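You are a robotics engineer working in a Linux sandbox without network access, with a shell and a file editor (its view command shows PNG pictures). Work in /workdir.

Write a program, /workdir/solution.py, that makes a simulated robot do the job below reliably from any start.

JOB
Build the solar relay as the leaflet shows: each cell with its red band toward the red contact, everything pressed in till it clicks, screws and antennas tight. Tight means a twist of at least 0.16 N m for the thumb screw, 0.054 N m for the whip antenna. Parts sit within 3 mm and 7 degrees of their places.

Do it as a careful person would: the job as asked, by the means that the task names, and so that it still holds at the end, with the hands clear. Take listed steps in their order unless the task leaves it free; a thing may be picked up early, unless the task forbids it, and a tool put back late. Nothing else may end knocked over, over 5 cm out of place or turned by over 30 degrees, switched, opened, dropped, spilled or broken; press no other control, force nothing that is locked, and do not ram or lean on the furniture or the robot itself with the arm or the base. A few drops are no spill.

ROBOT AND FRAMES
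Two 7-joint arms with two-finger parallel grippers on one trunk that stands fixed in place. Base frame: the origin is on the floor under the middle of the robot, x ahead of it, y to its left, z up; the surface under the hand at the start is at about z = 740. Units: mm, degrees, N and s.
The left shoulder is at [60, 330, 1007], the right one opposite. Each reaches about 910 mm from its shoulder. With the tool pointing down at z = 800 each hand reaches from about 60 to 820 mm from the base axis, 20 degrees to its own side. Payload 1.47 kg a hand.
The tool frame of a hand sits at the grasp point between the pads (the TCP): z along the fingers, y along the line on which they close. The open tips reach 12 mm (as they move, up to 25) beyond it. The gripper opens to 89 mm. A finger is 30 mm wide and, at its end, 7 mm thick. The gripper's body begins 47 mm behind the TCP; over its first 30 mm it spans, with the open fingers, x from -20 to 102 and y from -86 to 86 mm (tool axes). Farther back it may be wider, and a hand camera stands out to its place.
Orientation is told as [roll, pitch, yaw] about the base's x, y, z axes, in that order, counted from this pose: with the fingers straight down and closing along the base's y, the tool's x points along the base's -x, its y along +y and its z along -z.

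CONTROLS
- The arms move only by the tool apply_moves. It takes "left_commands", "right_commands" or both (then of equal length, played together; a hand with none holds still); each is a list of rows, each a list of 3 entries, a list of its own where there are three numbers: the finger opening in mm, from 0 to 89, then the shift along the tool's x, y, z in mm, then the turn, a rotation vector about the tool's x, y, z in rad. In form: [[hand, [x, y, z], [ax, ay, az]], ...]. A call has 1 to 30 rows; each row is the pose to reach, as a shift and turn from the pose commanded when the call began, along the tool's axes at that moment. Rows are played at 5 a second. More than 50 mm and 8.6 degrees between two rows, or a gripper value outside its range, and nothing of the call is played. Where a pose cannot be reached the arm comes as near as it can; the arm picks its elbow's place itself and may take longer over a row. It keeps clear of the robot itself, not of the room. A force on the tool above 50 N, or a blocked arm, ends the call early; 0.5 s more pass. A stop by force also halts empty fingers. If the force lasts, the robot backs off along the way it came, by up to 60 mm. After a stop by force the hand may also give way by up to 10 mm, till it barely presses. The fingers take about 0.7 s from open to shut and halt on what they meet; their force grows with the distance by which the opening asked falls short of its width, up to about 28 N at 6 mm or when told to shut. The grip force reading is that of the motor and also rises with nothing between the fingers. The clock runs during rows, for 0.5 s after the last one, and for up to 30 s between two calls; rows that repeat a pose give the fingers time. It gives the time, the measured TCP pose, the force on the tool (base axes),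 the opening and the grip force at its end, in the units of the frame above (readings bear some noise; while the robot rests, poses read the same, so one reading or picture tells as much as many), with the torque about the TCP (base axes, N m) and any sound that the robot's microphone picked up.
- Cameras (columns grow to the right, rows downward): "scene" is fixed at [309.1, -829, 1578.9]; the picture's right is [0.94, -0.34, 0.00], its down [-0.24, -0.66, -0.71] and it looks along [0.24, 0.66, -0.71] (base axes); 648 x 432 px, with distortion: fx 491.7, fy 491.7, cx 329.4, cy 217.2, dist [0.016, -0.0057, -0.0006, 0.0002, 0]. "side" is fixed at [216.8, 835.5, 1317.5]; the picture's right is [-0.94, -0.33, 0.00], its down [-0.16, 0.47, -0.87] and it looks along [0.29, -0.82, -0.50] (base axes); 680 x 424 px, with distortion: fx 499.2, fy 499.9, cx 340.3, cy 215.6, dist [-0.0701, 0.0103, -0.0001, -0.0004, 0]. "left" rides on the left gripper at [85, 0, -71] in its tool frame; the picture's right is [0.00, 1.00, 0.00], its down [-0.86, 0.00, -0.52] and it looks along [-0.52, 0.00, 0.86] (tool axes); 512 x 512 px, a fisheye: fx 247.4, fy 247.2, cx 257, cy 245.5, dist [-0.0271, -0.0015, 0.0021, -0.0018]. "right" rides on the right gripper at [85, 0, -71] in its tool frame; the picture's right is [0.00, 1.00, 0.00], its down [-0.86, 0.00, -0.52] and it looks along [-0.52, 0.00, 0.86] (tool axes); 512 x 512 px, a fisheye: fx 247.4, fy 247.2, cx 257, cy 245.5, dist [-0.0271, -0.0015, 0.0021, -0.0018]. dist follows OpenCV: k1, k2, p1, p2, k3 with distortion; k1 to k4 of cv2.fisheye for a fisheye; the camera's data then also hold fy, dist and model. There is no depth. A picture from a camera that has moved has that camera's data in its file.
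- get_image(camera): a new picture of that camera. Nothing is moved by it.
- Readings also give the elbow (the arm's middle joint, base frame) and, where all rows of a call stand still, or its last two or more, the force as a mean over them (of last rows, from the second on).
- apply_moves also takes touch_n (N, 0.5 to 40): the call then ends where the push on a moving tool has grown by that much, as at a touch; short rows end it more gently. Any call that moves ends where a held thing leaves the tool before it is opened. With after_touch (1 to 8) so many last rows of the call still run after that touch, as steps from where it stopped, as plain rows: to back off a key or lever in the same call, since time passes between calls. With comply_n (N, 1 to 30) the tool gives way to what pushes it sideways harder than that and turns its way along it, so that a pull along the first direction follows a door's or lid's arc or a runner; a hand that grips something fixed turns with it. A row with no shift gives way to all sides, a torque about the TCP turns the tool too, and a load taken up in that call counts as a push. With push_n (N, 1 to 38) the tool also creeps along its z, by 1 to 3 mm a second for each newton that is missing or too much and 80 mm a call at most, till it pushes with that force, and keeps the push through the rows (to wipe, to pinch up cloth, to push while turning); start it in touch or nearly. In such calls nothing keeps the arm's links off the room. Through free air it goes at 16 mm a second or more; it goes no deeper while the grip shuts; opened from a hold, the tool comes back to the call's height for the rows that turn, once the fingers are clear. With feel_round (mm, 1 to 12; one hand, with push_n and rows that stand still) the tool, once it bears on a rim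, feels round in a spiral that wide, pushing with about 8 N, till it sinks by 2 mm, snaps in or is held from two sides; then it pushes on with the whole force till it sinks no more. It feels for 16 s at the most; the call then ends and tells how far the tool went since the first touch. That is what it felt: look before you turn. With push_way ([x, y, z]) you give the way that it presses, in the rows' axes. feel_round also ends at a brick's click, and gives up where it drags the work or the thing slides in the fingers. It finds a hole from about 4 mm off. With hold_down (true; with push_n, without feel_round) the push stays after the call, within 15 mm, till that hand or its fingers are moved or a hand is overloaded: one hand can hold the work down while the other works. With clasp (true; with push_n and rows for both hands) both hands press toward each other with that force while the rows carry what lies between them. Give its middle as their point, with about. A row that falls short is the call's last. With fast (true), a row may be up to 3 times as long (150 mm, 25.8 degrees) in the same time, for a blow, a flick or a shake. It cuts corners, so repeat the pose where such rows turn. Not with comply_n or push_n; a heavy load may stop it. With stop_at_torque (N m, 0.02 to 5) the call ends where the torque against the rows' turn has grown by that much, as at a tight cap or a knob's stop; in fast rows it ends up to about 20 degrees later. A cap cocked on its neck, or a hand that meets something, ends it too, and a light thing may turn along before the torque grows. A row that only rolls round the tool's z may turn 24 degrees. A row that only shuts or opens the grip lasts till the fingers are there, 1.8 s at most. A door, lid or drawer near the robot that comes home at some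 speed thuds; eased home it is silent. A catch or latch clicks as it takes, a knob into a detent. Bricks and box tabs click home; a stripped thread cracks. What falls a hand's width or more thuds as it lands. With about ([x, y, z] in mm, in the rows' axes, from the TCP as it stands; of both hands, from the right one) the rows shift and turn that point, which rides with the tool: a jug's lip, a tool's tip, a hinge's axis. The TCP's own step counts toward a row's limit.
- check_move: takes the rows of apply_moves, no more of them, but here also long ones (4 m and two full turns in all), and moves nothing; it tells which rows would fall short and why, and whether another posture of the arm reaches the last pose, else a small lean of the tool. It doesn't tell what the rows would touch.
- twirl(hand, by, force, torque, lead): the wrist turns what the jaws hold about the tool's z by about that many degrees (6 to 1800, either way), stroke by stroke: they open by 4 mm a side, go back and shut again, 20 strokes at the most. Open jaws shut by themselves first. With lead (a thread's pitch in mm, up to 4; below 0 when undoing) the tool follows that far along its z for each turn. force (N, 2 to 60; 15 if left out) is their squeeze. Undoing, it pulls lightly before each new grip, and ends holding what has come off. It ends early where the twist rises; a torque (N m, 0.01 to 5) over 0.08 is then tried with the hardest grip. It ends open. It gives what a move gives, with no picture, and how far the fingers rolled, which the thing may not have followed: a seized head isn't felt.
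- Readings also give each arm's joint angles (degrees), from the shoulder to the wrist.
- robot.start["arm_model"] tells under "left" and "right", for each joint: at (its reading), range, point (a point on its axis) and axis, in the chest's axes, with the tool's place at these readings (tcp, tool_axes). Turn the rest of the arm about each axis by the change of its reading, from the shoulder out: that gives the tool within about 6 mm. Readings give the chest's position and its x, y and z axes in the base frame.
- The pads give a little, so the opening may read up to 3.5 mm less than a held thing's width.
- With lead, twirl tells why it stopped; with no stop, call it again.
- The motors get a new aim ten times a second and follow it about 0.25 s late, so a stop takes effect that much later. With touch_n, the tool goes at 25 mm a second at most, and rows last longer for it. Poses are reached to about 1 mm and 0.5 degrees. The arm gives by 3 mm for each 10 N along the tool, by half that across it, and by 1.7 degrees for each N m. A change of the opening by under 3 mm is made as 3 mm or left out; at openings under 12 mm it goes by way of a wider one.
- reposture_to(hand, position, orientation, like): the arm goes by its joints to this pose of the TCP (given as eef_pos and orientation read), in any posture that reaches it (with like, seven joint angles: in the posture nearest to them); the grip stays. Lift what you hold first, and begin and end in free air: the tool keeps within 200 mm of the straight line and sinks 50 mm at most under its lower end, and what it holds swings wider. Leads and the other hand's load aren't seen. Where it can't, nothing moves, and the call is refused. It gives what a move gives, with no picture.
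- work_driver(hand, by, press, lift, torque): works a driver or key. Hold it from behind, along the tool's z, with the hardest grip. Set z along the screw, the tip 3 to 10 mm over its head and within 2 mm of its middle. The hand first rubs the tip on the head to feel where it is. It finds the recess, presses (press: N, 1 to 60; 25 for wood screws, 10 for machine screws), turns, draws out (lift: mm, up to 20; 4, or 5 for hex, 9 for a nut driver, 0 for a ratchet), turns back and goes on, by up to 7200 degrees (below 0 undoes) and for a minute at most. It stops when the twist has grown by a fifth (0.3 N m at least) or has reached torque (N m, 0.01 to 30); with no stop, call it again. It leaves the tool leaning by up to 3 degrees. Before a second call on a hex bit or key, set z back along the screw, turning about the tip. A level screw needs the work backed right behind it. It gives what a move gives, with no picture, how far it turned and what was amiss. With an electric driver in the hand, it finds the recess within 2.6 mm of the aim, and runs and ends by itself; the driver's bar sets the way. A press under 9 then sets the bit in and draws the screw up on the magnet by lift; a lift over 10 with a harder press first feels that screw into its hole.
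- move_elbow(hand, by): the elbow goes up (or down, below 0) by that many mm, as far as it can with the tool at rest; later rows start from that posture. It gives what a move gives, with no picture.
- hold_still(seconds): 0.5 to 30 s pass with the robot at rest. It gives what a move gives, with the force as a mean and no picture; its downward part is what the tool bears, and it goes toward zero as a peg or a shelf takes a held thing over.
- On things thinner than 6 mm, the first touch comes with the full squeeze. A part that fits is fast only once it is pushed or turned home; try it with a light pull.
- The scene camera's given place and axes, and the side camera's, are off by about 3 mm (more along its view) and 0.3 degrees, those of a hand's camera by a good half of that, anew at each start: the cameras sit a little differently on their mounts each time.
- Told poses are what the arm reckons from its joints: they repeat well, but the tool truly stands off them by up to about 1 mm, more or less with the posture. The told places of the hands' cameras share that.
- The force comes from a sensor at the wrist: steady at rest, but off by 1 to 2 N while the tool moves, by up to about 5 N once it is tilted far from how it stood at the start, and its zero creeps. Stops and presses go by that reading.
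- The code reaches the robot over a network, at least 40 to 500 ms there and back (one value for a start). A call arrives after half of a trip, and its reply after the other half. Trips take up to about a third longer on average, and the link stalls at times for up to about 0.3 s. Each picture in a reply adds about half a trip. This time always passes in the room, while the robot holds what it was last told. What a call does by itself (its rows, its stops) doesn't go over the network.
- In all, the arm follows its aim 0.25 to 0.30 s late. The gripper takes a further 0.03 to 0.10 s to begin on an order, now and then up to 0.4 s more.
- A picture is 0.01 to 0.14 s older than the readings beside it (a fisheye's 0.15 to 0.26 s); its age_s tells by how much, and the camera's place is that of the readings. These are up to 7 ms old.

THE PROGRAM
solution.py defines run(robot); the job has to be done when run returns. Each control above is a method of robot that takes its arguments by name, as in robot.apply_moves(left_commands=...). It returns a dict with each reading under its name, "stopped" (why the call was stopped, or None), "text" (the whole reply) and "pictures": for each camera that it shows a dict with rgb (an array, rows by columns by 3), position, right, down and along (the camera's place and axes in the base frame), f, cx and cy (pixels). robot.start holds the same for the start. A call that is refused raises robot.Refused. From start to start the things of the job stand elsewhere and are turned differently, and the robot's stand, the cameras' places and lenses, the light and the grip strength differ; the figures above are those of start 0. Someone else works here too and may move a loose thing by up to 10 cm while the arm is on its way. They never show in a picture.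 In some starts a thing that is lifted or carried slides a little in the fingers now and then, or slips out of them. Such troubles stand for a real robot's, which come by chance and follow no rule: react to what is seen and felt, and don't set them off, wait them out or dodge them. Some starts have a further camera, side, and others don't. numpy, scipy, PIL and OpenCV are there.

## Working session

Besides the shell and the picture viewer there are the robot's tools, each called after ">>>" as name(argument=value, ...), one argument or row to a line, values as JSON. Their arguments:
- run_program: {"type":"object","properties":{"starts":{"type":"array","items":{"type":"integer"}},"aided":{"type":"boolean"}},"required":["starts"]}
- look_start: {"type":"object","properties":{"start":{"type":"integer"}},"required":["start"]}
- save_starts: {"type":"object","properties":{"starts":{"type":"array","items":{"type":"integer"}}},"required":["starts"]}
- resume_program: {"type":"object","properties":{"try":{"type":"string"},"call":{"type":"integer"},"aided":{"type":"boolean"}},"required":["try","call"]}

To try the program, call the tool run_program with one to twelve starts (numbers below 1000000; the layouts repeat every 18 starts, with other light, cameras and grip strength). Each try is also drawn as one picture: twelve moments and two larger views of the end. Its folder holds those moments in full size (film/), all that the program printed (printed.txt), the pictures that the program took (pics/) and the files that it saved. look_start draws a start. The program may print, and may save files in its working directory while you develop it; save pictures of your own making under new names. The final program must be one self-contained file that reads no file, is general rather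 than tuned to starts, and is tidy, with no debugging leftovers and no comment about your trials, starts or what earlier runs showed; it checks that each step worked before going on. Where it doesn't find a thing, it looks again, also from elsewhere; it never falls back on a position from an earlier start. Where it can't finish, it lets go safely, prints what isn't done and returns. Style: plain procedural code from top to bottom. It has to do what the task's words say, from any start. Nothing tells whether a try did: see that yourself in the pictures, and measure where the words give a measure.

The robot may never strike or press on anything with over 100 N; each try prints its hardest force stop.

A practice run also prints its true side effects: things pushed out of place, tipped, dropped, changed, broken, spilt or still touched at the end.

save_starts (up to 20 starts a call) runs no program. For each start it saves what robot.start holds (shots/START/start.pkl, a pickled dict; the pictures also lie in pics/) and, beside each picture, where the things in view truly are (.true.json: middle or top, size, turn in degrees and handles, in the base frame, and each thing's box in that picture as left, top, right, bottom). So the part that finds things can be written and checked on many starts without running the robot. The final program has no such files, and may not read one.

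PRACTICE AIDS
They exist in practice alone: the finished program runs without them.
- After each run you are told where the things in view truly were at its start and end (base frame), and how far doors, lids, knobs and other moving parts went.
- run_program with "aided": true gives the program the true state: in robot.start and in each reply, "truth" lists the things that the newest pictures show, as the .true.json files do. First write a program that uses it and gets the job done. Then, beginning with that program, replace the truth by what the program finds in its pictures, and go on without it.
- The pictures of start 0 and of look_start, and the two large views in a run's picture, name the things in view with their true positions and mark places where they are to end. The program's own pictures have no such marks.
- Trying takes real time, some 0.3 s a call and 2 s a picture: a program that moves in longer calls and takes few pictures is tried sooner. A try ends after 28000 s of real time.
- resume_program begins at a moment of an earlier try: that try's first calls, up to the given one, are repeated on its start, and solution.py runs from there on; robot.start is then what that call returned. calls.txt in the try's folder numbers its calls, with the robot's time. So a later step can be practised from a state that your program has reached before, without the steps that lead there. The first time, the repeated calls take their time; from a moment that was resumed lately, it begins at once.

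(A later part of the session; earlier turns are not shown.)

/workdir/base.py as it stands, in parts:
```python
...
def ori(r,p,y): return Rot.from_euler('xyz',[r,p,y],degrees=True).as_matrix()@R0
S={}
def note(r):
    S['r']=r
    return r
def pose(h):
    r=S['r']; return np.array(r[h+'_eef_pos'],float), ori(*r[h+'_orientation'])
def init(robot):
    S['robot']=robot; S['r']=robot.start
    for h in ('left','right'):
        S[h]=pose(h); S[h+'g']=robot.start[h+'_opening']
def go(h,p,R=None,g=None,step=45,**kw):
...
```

View /workdir/runs/003_start0/film.png

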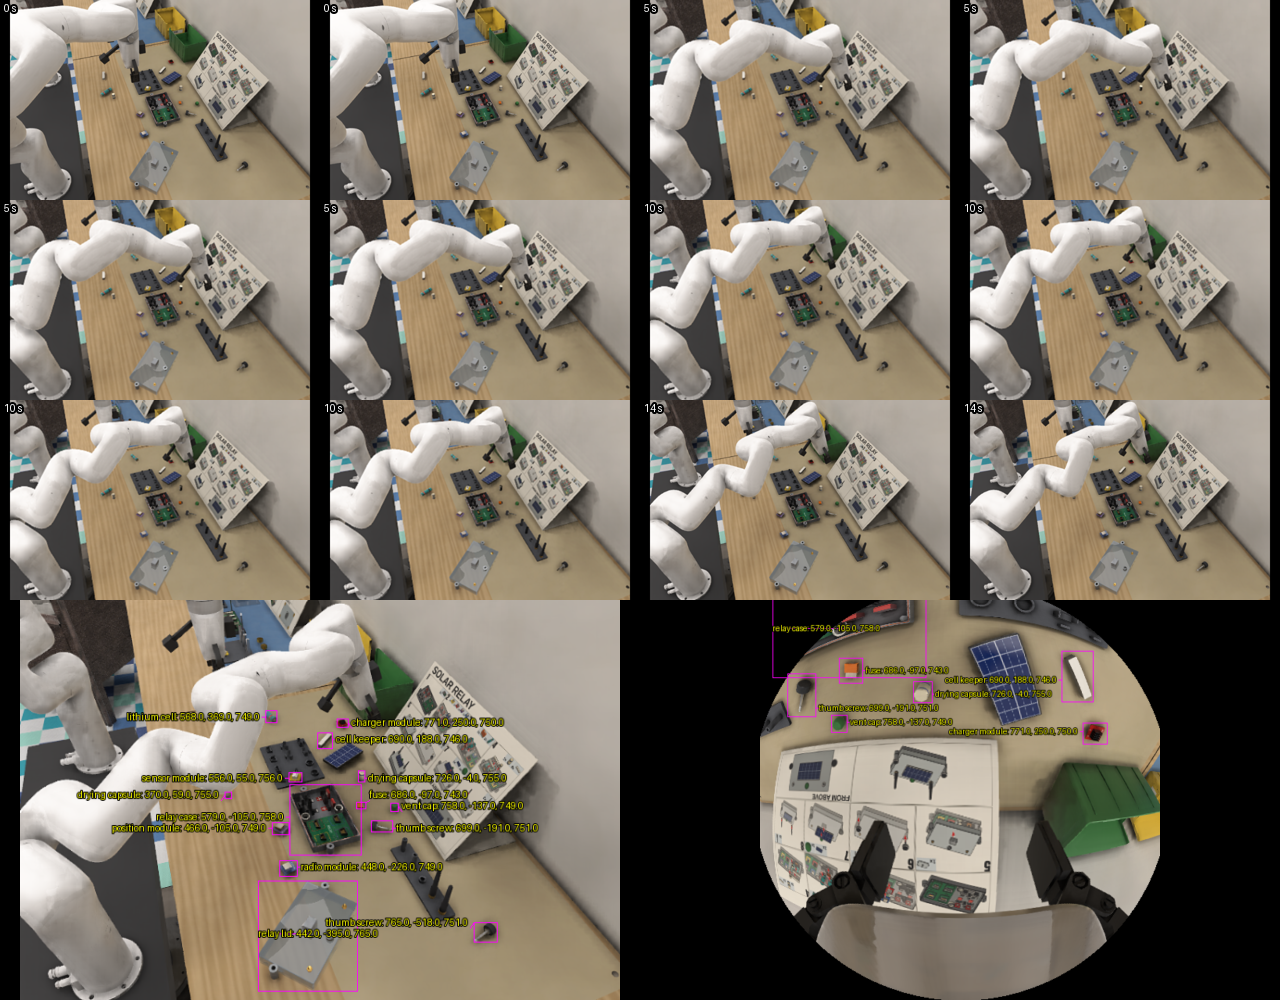

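```bash
cd /workdir; cat > cam.py <<'E'
import json, numpy as np, cv2
def load(p):
    p=p.replace('.png','')
    c=json.load(open(p+'.json'))
    for k in ('position','right','down','along','dist'): c[k]=np.array(c[k],float)
    c['rgb']=cv2.imread(p+'.png')[:,:,::-1].copy()
    return c
def project(c,P):
    P=np.asarray(P,float)-c['position']
    x,y,z=P@c['right'],P@c['down'],P@c['along']; k=c['dist']
    if c['model']=='fisheye':
        r=np.hypot(x,y)+1e-9; t=np.arctan2(r,z); t2=t*t
        s=t*(1+t2*(k[0]+t2*(k[1]+t2*(k[2]+t2*k[3]))))/r
        u,v=x*s,y*s
    else:
        x,y=x/z,y/z; r2=x*x+y*y; s=1+r2*(k[0]+r2*(k[1]+r2*k[4]))
        u=x*s+2*k[2]*x*y+k[3]*(r2+2*x*x); v=y*s+k[2]*(r2+2*y*y)+2*k[3]*x*y
    return np.stack([u*c['f']+c['cx'],v*c['fy']+c['cy']],-1)
def ray(c,uv):
    uv=np.asarray(uv,float); u=(uv[...,0]-c['cx'])/c['f']; v=(uv[...,1]-c['cy'])/c['fy']; k=c['dist']
    if c['model']=='fisheye':
        d=np.hypot(u,v)+1e-12; t=d.copy()
        for _ in range(12):
            t2=t*t; t=d/(1+t2*(k[0]+t2*(k[1]+t2*(k[2]+t2*k[3]))))
        x,y,z=u/d*np.sin(t),v/d*np.sin(t),np.cos(t)
    else:
        x,y=u,v
        for _ in range(12):
            r2=x*x+y*y; s=1+r2*(k[0]+r2*(k[1]+r2*k[4]))
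            x,y=(u-2*k[2]*x*y-k[3]*(r2+2*x*x))/s,(v-k[2]*(r2+2*y*y)-2*k[3]*x*y)/s
        z=np.ones_like(x)
    D=x[...,None]*c['right']+y[...,None]*c['down']+z[...,None]*c['along']
    return D/np.linalg.norm(D,axis=-1,keepdims=True)
def onz(c,uv,z):
    d=ray(c,uv); return c['position']+d*((z-c['position'][2])/d[...,2])[...,None]
def tri(obs):
    A=np.zeros((3,3)); b=np.zeros(3)
    for c,uv in obs:
        d=ray(c,uv); M=np.eye(3)-np.outer(d,d); A+=M; b+=M@c['position']
    P=np.linalg.solve(A,b)
    return P,[float(np.linalg.norm(project(c,P)-uv).round(2)) for c,uv in obs]
def plane(c,o,ex,ey,w,h,s):
    "picture of the plane through o, w x h mm, s px/mm; columns along ex, rows along ey"
    a=(np.arange(int(w*s))+.5)/s-w/2; b=(np.arange(int(h*s))+.5)/s-h/2
    P=np.array(o,float)+a[None,:,None]*np.array(ex,float)+b[:,None,None]*np.array(ey,float)
    uv=project(c,P).astype(np.float32)
    return cv2.remap(c['rgb'],uv[...,0],uv[...,1],cv2.INTER_CUBIC)
def save(p,rgb): cv2.imwrite(p,np.ascontiguousarray(rgb[...,::-1]))
E
python3 -c "
from cam import *
a=load('shots/0/pics/000_scene');b=load('shots/0/pics/000_side')
A=lambda x,y:(160+x/3-.33,40+y/3-.33)
B=lambda x,y:(90+x/3-.33,50+y/3-.33)
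for p,q in [((865,78),(82,192)),((1196,398),(422,50)),((900,722),(585,345)),((666,372),(322,567)),((879,752),(690,230)),((916,806),(706,215)),((767,652),(636,338)),((798,703),(656,318)),((823,783),(675,333)),((858,838),(692,318))]:
    print(tri([(a,A(*p)),(b,B(*q))]))
"
```

```text
(array([ 947.54232724,   89.58996693, 1006.37786682]), [1.35, 1.57])
(array([ 934.02670198, -327.35028686, 1007.5477679 ]), [1.26, 0.83])
(array([ 789.00121484, -322.35616668,  747.58785317]), [0.32, 0.24])
(array([799.23491016,  93.41597393, 747.66789909]), [1.18, 1.47])
(array([ 710.19382885, -396.42614058,  843.87976773]), [0.71, 0.48])
(array([ 710.42000542, -438.82278882,  844.47681361]), [0.79, 0.5])
(array([ 709.53106889, -262.94011811,  790.53467851]), [0.53, 0.43])
(array([ 709.52423988, -309.92700945,  790.1029618 ]), [0.94, 0.71])
(array([ 709.87545866, -354.66482366,  757.02239334]), [1.05, 0.76])
(array([ 711.01067014, -399.66470427,  754.26609928]), [0.82, 0.57])
```

```bash
cd /workdir; cat > ex.py <<'E'
def shot(h,n):
    p=S['robot'].get_image(camera=h)['pictures'][h]
    pickle.dump(p,open(n+'.pkl','wb'))
def run(robot):
    init(robot)
    go('left',[400,420,1000])
    bl=np.array([799,93.4,747.7]); ey=np.array([-11.5,-416.,0]); up=np.array([146.5,-4,259.3])
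    n=np.cross(ey,up); n/=np.linalg.norm(n)
    if n[2]<0:n=-n
    R=ori(0,-60,0)
    go('right',[700,-130,1050],R)
    k=0
    for b,cols in ((.76,(0,1,2,3)),(.46,(3,2,1,0))):
        for c in cols:
            P=bl+ey*(.14+.24*c)+up*b
            camp=P+n*112
            r=go('right',camp-R@np.array([60,0,-71]),R,step=30); print(r['right_eef_pos'],r['right_orientation'])
            shot('right',f'leaf{k}');k+=1
    R=ori(0,-30,0)
    go('right',[700,-20,1000],R)
    for c in (.28,.72):
        P=bl+ey*c+up*.16
        r=go('right',P+n*150-R@np.array([85,0,-71]),R,step=30); print(r['right_eef_pos'],r['right_orientation'])
        shot('right',f'leaf{k}');k+=1
    go('right',[600,-105,950],ori(0,0,0))
    k=0
    for x in (590,640,690):
        for y in ((-170,-105,-40) if x!=640 else (-40,-105,-170)):
            go('right',[x,y,805]); shot('right',f'case{k}');k+=1
    go('right',[600,-105,950],ori(0,0,0))
    for yaw in (-90,90,179):
        go('right',[579,-105,950],ori(0,0,0))
        R=ori(0,0,yaw)
        go('right',[579,-105,950],R)
        for y in (-165,-45):
            r=go('right',np.array([579,y,810])-R[:,0]*10,R); print(r['right_eef_pos'],r['right_orientation']);shot('right',f'case{k}');k+=1
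        go('right',[579,-105,950],R)
E
cat base.py ex.py > solution.py
```

```text
(no output)
```

>>> run_program(
  starts=[0],
)

```text
start 0: the program ran to its end; ended at 104 s after 64 calls; force stops 0; side effects: none; picture: runs/004_start0/film.png
truly, at the start (base frame, mm): relay case middle [579.0, -105.0, 758.0], turned -91.0 degrees; drying capsule middle [726.0, -4.0, 755.0], turned -20.0 degrees; drying capsule middle [370.0, 59.0, 755.0], turned 119.0 degrees; relay lid middle [442.0, -395.0, 765.0], turned -138.0 degrees; radio module middle [448.0, -226.0, 749.0], turned 101.0 degrees; position module middle [466.0, -105.0, 749.0], turned 38.0 degrees; charger module middle [771.0, 250.0, 750.0], turned -180.0 degrees; sensor module middle [556.0, 55.0, 756.0], turned 149.0 degrees; lithium cell middle [568.0, 369.0, 749.0], turned -163.0 degrees; lithium cell middle [341.0, 111.0, 749.0], turned 117.0 degrees; fuse middle [686.0, -97.0, 743.0], turned -105.0 degrees; cell keeper middle [352.0, 258.0, 746.0], turned 80.0 degrees; cell keeper middle [690.0, 188.0, 746.0], turned -140.0 degrees; thumb screw middle [765.0, -518.0, 751.0], turned -166.0 degrees; thumb screw middle [699.0, -191.0, 751.0], turned -37.0 degrees; vent cap middle [758.0, -137.0, 749.0], turned -108.0 degrees
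truly, at the end (base frame, mm): relay case middle [579.0, -105.0, 758.0], turned -91.0 degrees; drying capsule middle [726.0, -4.0, 755.0], turned -20.0 degrees; drying capsule middle [370.0, 59.0, 755.0], turned 119.0 degrees; relay lid middle [442.0, -395.0, 765.0], turned -138.0 degrees; radio module middle [448.0, -226.0, 749.0], turned 101.0 degrees; position module middle [466.0, -105.0, 749.0], turned 38.0 degrees; charger module middle [771.0, 250.0, 750.0], turned -180.0 degrees; sensor module middle [556.0, 55.0, 756.0], turned 149.0 degrees; lithium cell middle [568.0, 369.0, 749.0], turned -163.0 degrees; lithium cell middle [341.0, 111.0, 749.0], turned 117.0 degrees; fuse middle [686.0, -97.0, 743.0], turned -105.0 degrees; cell keeper middle [352.0, 258.0, 746.0], turned 80.0 degrees; cell keeper middle [690.0, 188.0, 746.0], turned -140.0 degrees; thumb screw middle [765.0, -518.0, 751.0], turned -166.0 degrees; thumb screw middle [699.0, -191.0, 751.0], turned -37.0 degrees; vent cap middle [758.0, -137.0, 749.0], turned -108.0 degrees
[874.8, 11.4, 1019.8] [0.1, -59.9, -0.3]
[871.2, -87.6, 1020.7] [0.0, -60.1, -0.2]
[869.4, -186.6, 1020.3] [0.1, -60.0, -0.2]
[866.9, -286.1, 1020.3] [0.1, -60.0, -0.2]
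[822.7, -285.3, 942.4] [0.1, -60.1, -0.2]
[825.9, -185.8, 943.6] [0.0, -60.1, -0.3]
[828.3, -85.4, 942.5] [-0.1, -60.0, -0.2]
[831.3, 12.9, 943.1] [0.1, -60.1, -0.2]
[769.5, -42.1, 849.2] [0.1, -30.0, -0.2]
[764.7, -223.7, 847.8] [0.1, -29.9, -0.2]
[551.2, -197.6, 815.2] [-0.1, 0.0, -90.0]
[551.4, -77.5, 813.9] [-0.1, -0.2, -90.1]
[533.6, -162.2, 848.4] [0.3, 0.1, 62.0]
[575.4, -82.3, 848.7] [0.3, 0.1, 62.0]
[492.2, -108.1, 848.6] [0.1, 0.1, 62.6]
[545.9, -135.4, 848.6] [0.3, 0.0, 62.7]
```

```bash
cd /workdir; cat > t.py <<'E'
from cam import *
import pickle
bl=np.array([799,93.4,747.7]); ey=np.array([-11.5,-416.,0]); up=np.array([146.5,-4,259.3])
e1=ey/np.linalg.norm(ey); e2=up/np.linalg.norm(up)
ims=[];k=0
for b,cols in ((.76,(0,1,2,3)),(.46,(3,2,1,0))):
    row={}
    for c in cols:
        P=bl+ey*(.14+.24*c)+up*b
        cam=pickle.load(open(f'runs/004_start0/leaf{k}.pkl','rb'));k+=1
        row[c]=plane(cam,P,e1,-e2,112,100,7)
    ims.append(row)
save('v/a.png',np.vstack([np.hstack([ims[0][0],ims[0][1]]),np.hstack([ims[0][2],ims[0][3]])]))
ims2=[]
for c in (.28,.72):
    cam=pickle.load(open(f'runs/004_start0/leaf{k}.pkl','rb'));k+=1
    ims2.append(plane(cam,bl+ey*c+up*.16,e1,-e2,160,100,4.9))
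save('v/b.png',np.vstack([np.hstack([ims[1][0],ims[1][1]]),np.hstack([ims[1][2],ims[1][3]]),np.hstack(ims2)]))
E
python3 t.py
```

```text
(no output)
```

View /workdir/v/a.png

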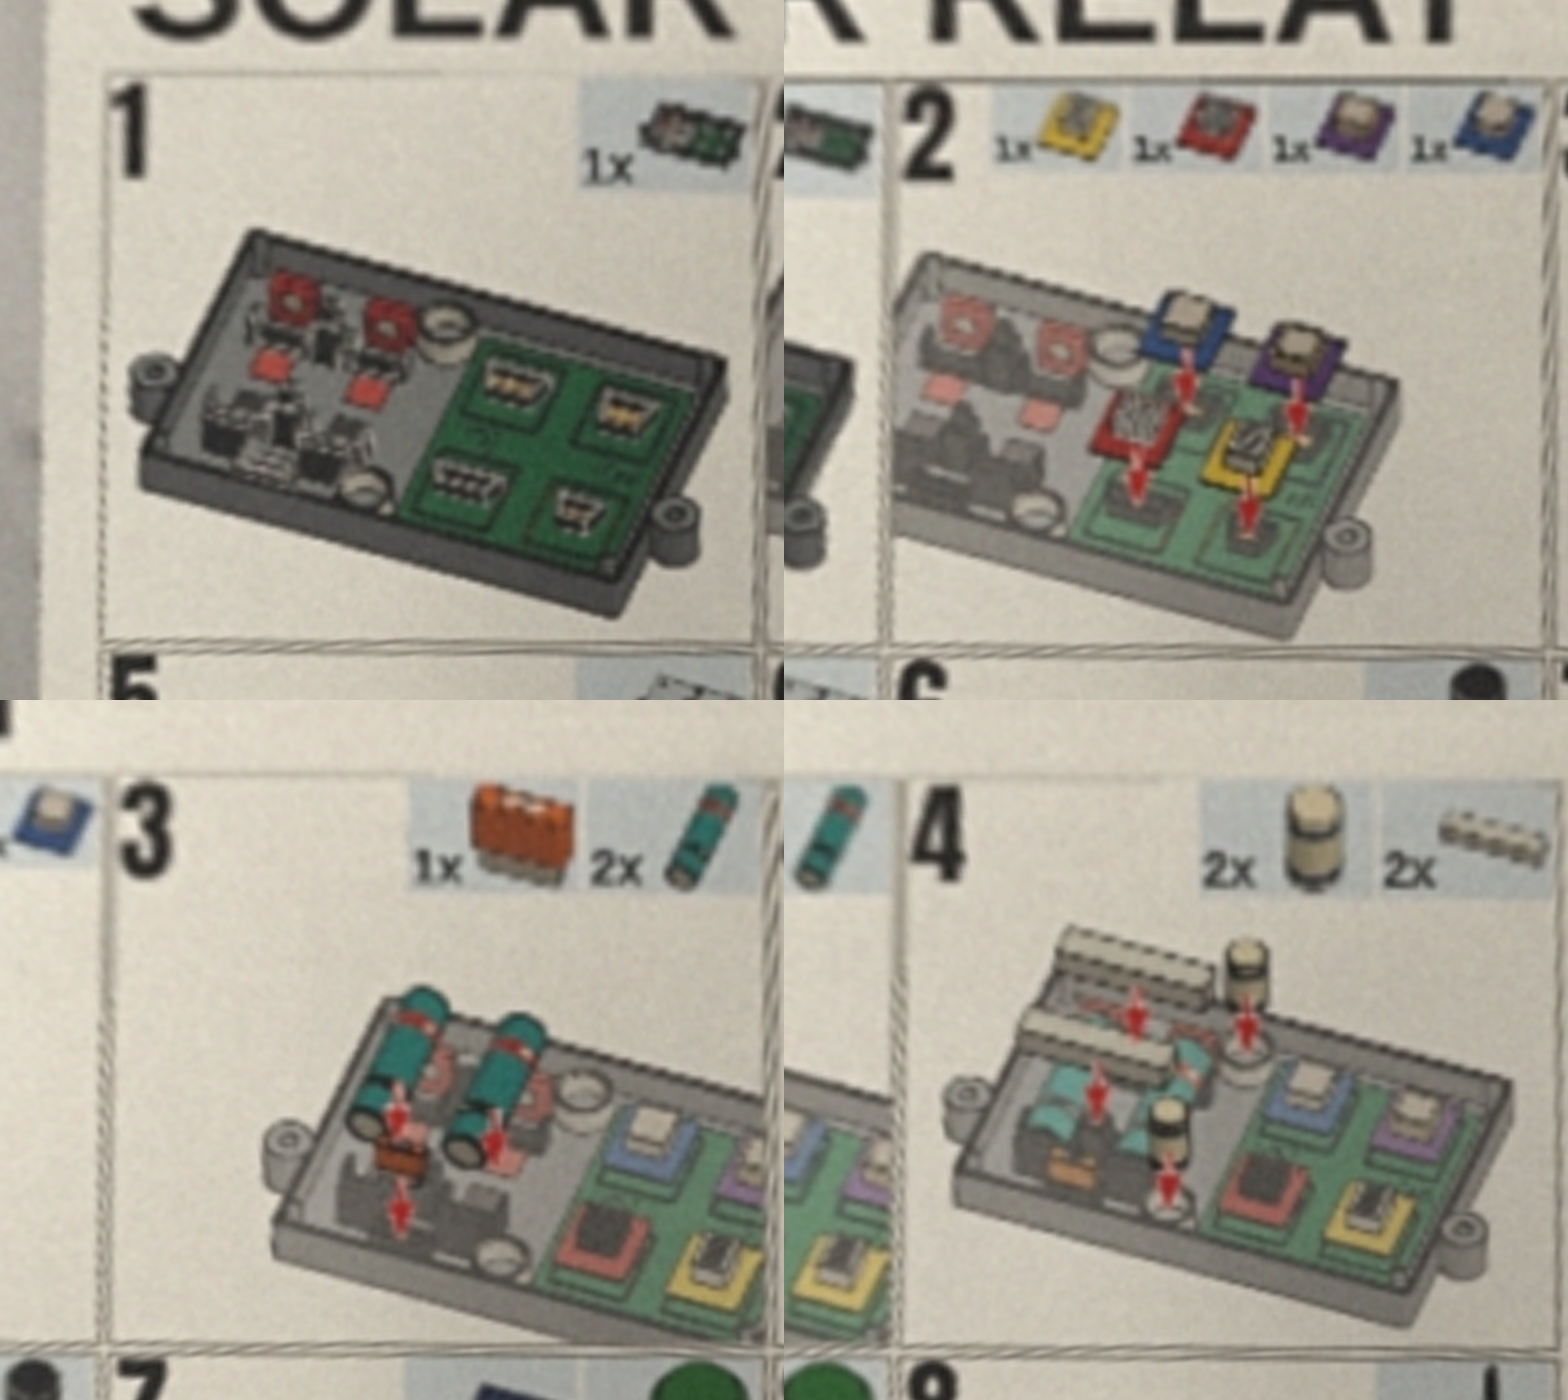

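View /workdir/v/b.png

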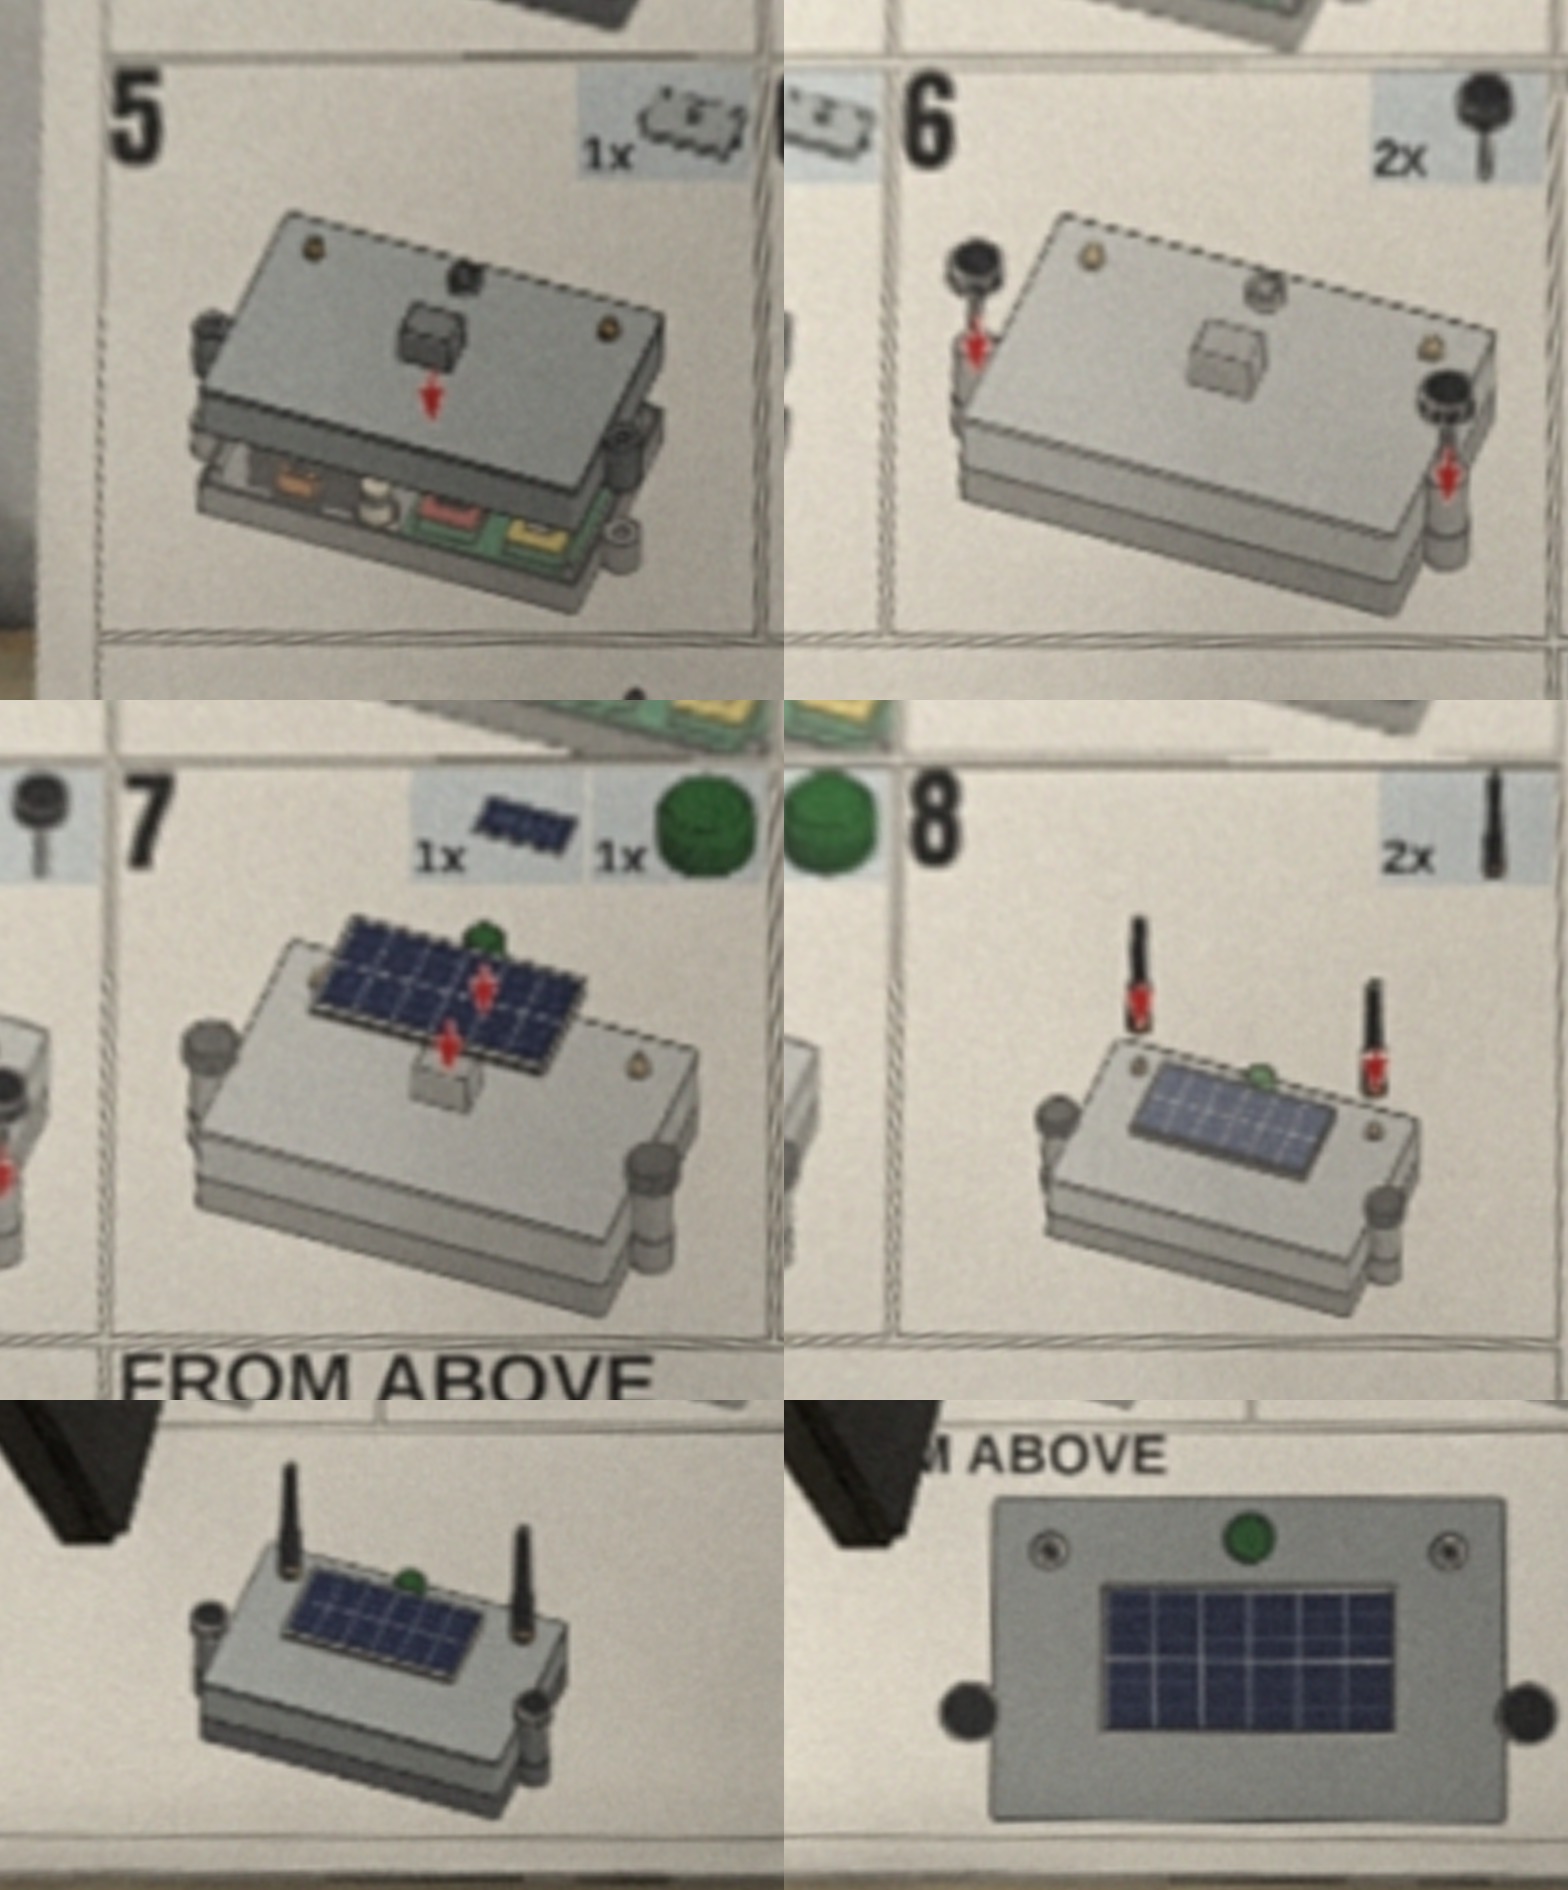

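```bash
cd /workdir; cat > t.py <<'E'
from cam import *
import pickle
ims=[]
for k in (0,2,3,5,9,10):
    cam=pickle.load(open(f'runs/004_start0/case{k}.pkl','rb'))
    ims.append(cv2.resize(cam['rgb'][20:380,30:480],None,fx=2,fy=2,interpolation=cv2.INTER_CUBIC))
im=np.vstack([np.hstack(ims[i:i+2]) for i in (0,2,4)])
save('v/a.png',(255*(im/255.)**.65).astype(np.uint8))
E
python3 t.py
```

```text
(no output)
```

View /workdir/v/a.png

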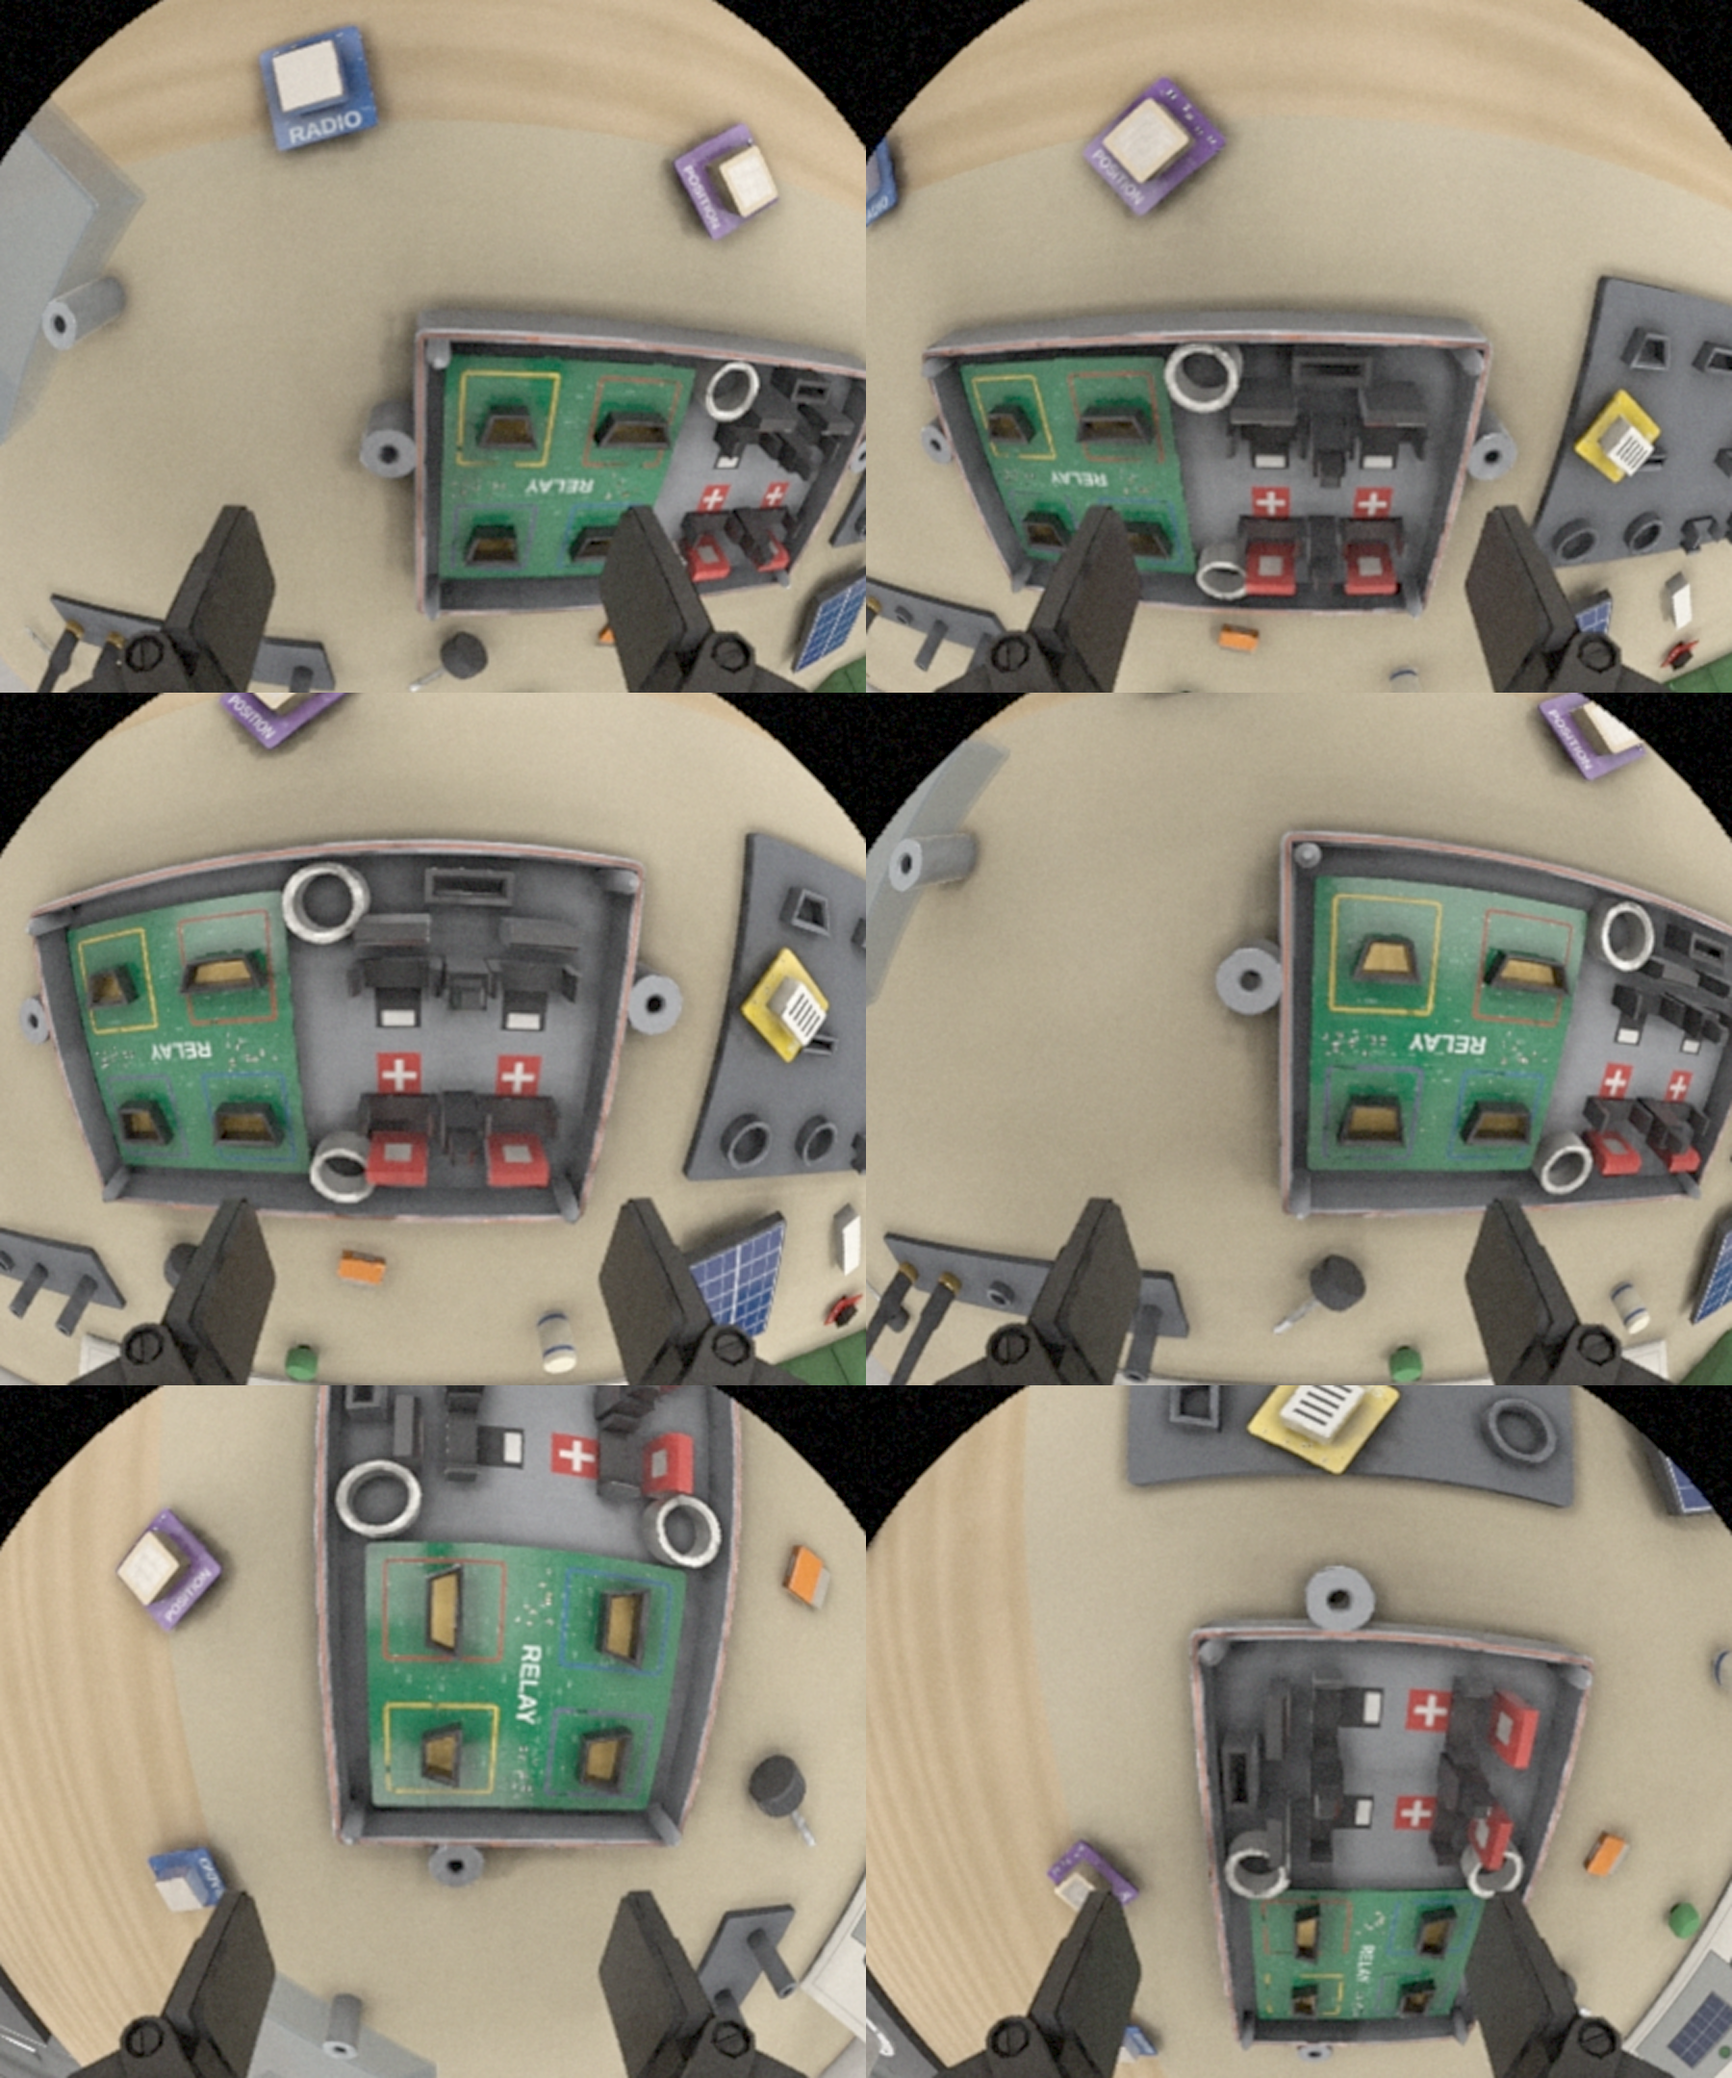

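```bash
cd /workdir; cat > ex.py <<'E'
def shot(h,n):
    p=S['robot'].get_image(camera=h)['pictures'][h]
    pickle.dump(p,open(n+'.pkl','wb'))
def rep(h,r,tag=''):
    p,R=pose(h); pa,Ra=S[h]
    print(tag,pa.round(1),'err',(p-pa).round(1),np.degrees(Rot.from_matrix(R@Ra.T).as_rotvec()).round(2),r[h+'_joint angles'],r[h+'_elbow'],r[h+'_force'],r['time'],r.get(h+" joints allow a turn about the tool's z of"))
def run(robot):
    init(robot); t=time.time()
    go('left',[300,500,1000])
    h='right'
    for p,y in [((560,-130,900),0),((720,-130,900),0),((720,-330,900),0),((560,-330,900),0),((350,-330,900),0),((350,-600,900),0),((600,-700,900),0),((560,-130,900),0),((350,100,900),0),((560,100,900),0),((560,-130,900),0),((560,-130,900),-90),((560,-130,900),-180),((560,-130,900),-260),((400,-330,900),-260),((560,-130,900),-260),((560,-130,900),-130),((560,-130,900),0),((561,-130,900),0),((561,-130.5,900),0),((560,-130,898),0)]:
        r=go(h,p,ori(0,0,y)); rep(h,r)
        r=note(robot.hold_still(seconds=1)); rep(h,r,'   ')
    print(time.time()-t)
    print(r['text'])
    def view(n,target,yaw,pitch,dist,up=0):
        R=ori(0,pitch,yaw)
        d=R@np.array([-np.sin(np.radians(31-up)),0,np.cos(np.radians(31-up))])
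        p=np.array(target)-d*dist-R@np.array([85,0,-71])
        q=S[h][0].copy(); q[2]=900; go(h,q); go(h,[p[0],p[1],900],R); r=go(h,p); rep(h,r,n); shot(h,n)
    view('lid0',[442,-395,775],0,0,150,20)
    view('lid1',[442,-395,775],-48,-30,150,15)
    view('lid2',[442,-395,775],-138,-30,150,15)
    view('lid3',[442,-395,775],-228,-30,150,15)
    view('lid4',[442,-395,775],-138,0,150,20)
    view('rack0',[710,-420,790],0,-30,150,15)
    view('rack1',[710,-300,770],0,-20,130,15)
    view('screw0',[699,-191,750],0,0,110,28)
    view('screw1',[699,-191,750],-30,-30,120,15)
    view('fuse0',[686,-97,743],0,0,110,28)
    view('fuse1',[686,-97,743],-20,-30,120,15)
    view('vent0',[758,-137,749],0,-35,120,20)
    view('tray0',[560,100,749],0,0,130,20)
    view('tray1',[560,100,749],-90,0,130,20)
    view('cell0',[341,111,749],0,0,110,28)
    view('cell1',[341,111,749],-63,-30,120,15)
    go(h,[400,0,950]); go(h,[400,-400,1000],ori(0,0,0))
    h='left'
    view('pan0',[680,85,755],0,0,130,20)
    view('pan1',[680,85,755],-30,-40,130,15)
    view('keep0',[690,188,746],0,0,110,28)
    view('keep1',[690,188,746],-50,-35,120,15)
    view('chg0',[771,250,750],0,-20,110,40)
    view('bin0',[850,400,800],0,-20,250,0)
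    print(time.time()-t)
E
cat base.py ex.py > solution.py
```

```text
(no output)
```

>>> run_program(
  starts=[0],
  aided=true,
)

```text
start 0: the program ran to its end; ended at 257 s after 133 calls; force stops 1, the hardest at 66 N; side effects: none; picture: runs/005_start0/film.png
truly, at the start (base frame, mm): relay case middle [579.0, -105.0, 758.0], turned -91.0 degrees; drying capsule middle [726.0, -4.0, 755.0], turned -20.0 degrees; drying capsule middle [370.0, 59.0, 755.0], turned 119.0 degrees; relay lid middle [442.0, -395.0, 765.0], turned -138.0 degrees; radio module middle [448.0, -226.0, 749.0], turned 101.0 degrees; position module middle [466.0, -105.0, 749.0], turned 38.0 degrees; charger module middle [771.0, 250.0, 750.0], turned -180.0 degrees; sensor module middle [556.0, 55.0, 756.0], turned 149.0 degrees; lithium cell middle [568.0, 369.0, 749.0], turned -163.0 degrees; lithium cell middle [341.0, 111.0, 749.0], turned 117.0 degrees; fuse middle [686.0, -97.0, 743.0], turned -105.0 degrees; cell keeper middle [352.0, 258.0, 746.0], turned 80.0 degrees; cell keeper middle [690.0, 188.0, 746.0], turned -140.0 degrees; thumb screw middle [765.0, -518.0, 751.0], turned -166.0 degrees; thumb screw middle [699.0, -191.0, 751.0], turned -37.0 degrees; vent cap middle [758.0, -137.0, 749.0], turned -108.0 degrees
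truly, at the end (base frame, mm): relay case middle [579.0, -105.0, 758.0], turned -91.0 degrees; drying capsule middle [726.0, -4.0, 755.0], turned -20.0 degrees; drying capsule middle [370.0, 59.0, 755.0], turned 119.0 degrees; relay lid middle [442.0, -395.0, 765.0], turned -138.0 degrees; radio module middle [448.0, -226.0, 749.0], turned 101.0 degrees; position module middle [466.0, -105.0, 749.0], turned 38.0 degrees; charger module middle [771.0, 250.0, 750.0], turned -180.0 degrees; sensor module middle [556.0, 55.0, 756.0], turned 149.0 degrees; lithium cell middle [568.0, 369.0, 749.0], turned -163.0 degrees; lithium cell middle [341.0, 111.0, 749.0], turned 117.0 degrees; fuse middle [686.0, -97.0, 743.0], turned -105.0 degrees; cell keeper middle [352.0, 258.0, 746.0], turned 80.0 degrees; cell keeper middle [690.0, 188.0, 746.0], turned -140.0 degrees; thumb screw middle [765.0, -518.0, 751.0], turned -166.0 degrees; thumb screw middle [699.0, -191.0, 751.0], turned -37.0 degrees; vent cap middle [758.0, -137.0, 749.0], turned -108.0 degrees
3, 0.2] 161.0 [270.0, -100.0]
fuse0 [765.2 -97.  781.8] err [-78.1  31.   -0.6] [ 0.1  0.1 -0.3] [-11.0, 85.9, 87.0, 60.6, -84.8, 89.4, -130.2] [357.0, -333.9, 1025.1] [0.1, 0.4, -0.2] 168.7 [300.0, -40.0]
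fuse1 [ 707.4 -104.8  807.4] err [-77.7  31.9   0. ] [ 0.08 -0.03 -0.15] [-26.8, 73.6, 81.1, 104.2, -106.2, 81.6, -79.7] [336.0, -412.0, 1081.9] [-0.3, 0.4, -0.1] 174.6 [270.0, -90.0]
vent0 [ 782. -137.  823.] err [-77.4  31.2  -0.6] [ 0.   0.2 -0.1] [-34.2, 77.9, 81.4, 99.8, -113.2, 66.7, -106.1] [326.9, -449.0, 1061.1] [-0.3, 0.0, 0.1] 181.5 [300.0, -70.0]
tray0 [620.2 100.  805.6] err [-77.   31.5  -0.2] [-0.  -0.2 -0.3] [6.6, 82.6, 86.5, 66.0, -82.0, 89.8, -107.3] [343.2, -243.8, 1042.0] [0.0, 0.3, 0.1] 189.4 [280.0, -60.0]
tray1 [560.   39.8 805.6] err [-78.4  32.3  -0.1] [ 0.2  0.3 -0.1] [-11.0, 76.8, 85.1, 94.4, -76.8, 84.1, -7.7] [351.0, -333.2, 1070.0] [-0.1, 0.3, -0.2] 196.7 [250.0, -160.0]
cell0 [420.2 111.  787.8] err [-77.2  32.6   0.2] [ 0.1 -0.1 -0.1] [-0.9, 82.4, 88.4, 102.9, -83.0, 86.7, -78.3] [351.0, -281.9, 1045.0] [0.1, 0.5, 0.0] 204.2 [330.0, -90.0]
cell1 [351.3  90.7 813.4] err [-77.   32.5   0.2] [ 0.09  0.05 -0.3 ] [23.6, 66.8, 76.8, 91.9, -70.0, 106.9, -6.8] [291.0, -173.9, 1110.9] [0.2, -0.1, 0.4] 211.2 [190.0, -170.0]
pan0 [740.2  85.  811.6] err [-22.   20.9  -0.2] [0.  0.  0.2] [170.2, -82.7, -94.4, 51.9, -81.5, 91.1, -138.0] [356.1, 327.9, 1040.1] [0.6, -0.2, -0.6] 224.3 [30.0, -310.0]
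pan1 [682.6  83.5 827.9] err [-21.7  21.5  -0.1] [ 0.02 -0.12  0.06] [130.4, -87.2, -95.4, 112.9, -116.1, 52.0, -136.3] [290.0, 518.9, 1017.0] [-0.1, -0.4, -0.7] 230.5 [50.0, -320.0]
keep0 [769.2 188.  784.8] err [-22.   21.8  -0.1] [-0.1 -0.1  0.2] [161.4, -84.0, -97.4, 52.0, -80.7, 87.7, -146.9] [353.1, 374.1, 1030.9] [0.4, 0.0, -0.8] 236.9 [20.0, -320.0]
keep1 [701.  174.9 812.1] err [-19.7  25.5  -0.8] [1.75 3.97 5.91] [123.3, -96.0, -89.1, 104.8, -96.3, 61.3, -175.4] [264.1, 545.1, 976.9] [-0.1, -0.3, -0.9] 243.3 [0.0, -350.0]
STOP stopped in row 2 (left hand): the force on the tool passed its limit at 66 N (the readings are from after the stop); the commanded pose is now the measured one
chg0 [832.6 284.  873.7] err [0. 0. 0.] [0. 0. 0.] [157.1, -81.2, -92.1, 49.5, -92.9, 77.7, -147.1] [346.9, 394.2, 1050.1] [-2.7, 0.6, 3.7] 249.5 [20.0, -320.0]
bin0 [759.9 400.  919.7] err [ 0.6  0.  -2. ] [0.09 0.5  0.13] [128.5, -77.8, -85.6, 77.6, -88.1, 79.5, -152.4] [279.0, 520.9, 1072.9] [-0.1, -0.1, -0.6] 256.2 [20.0, -330.0]
130.21333575248718
```

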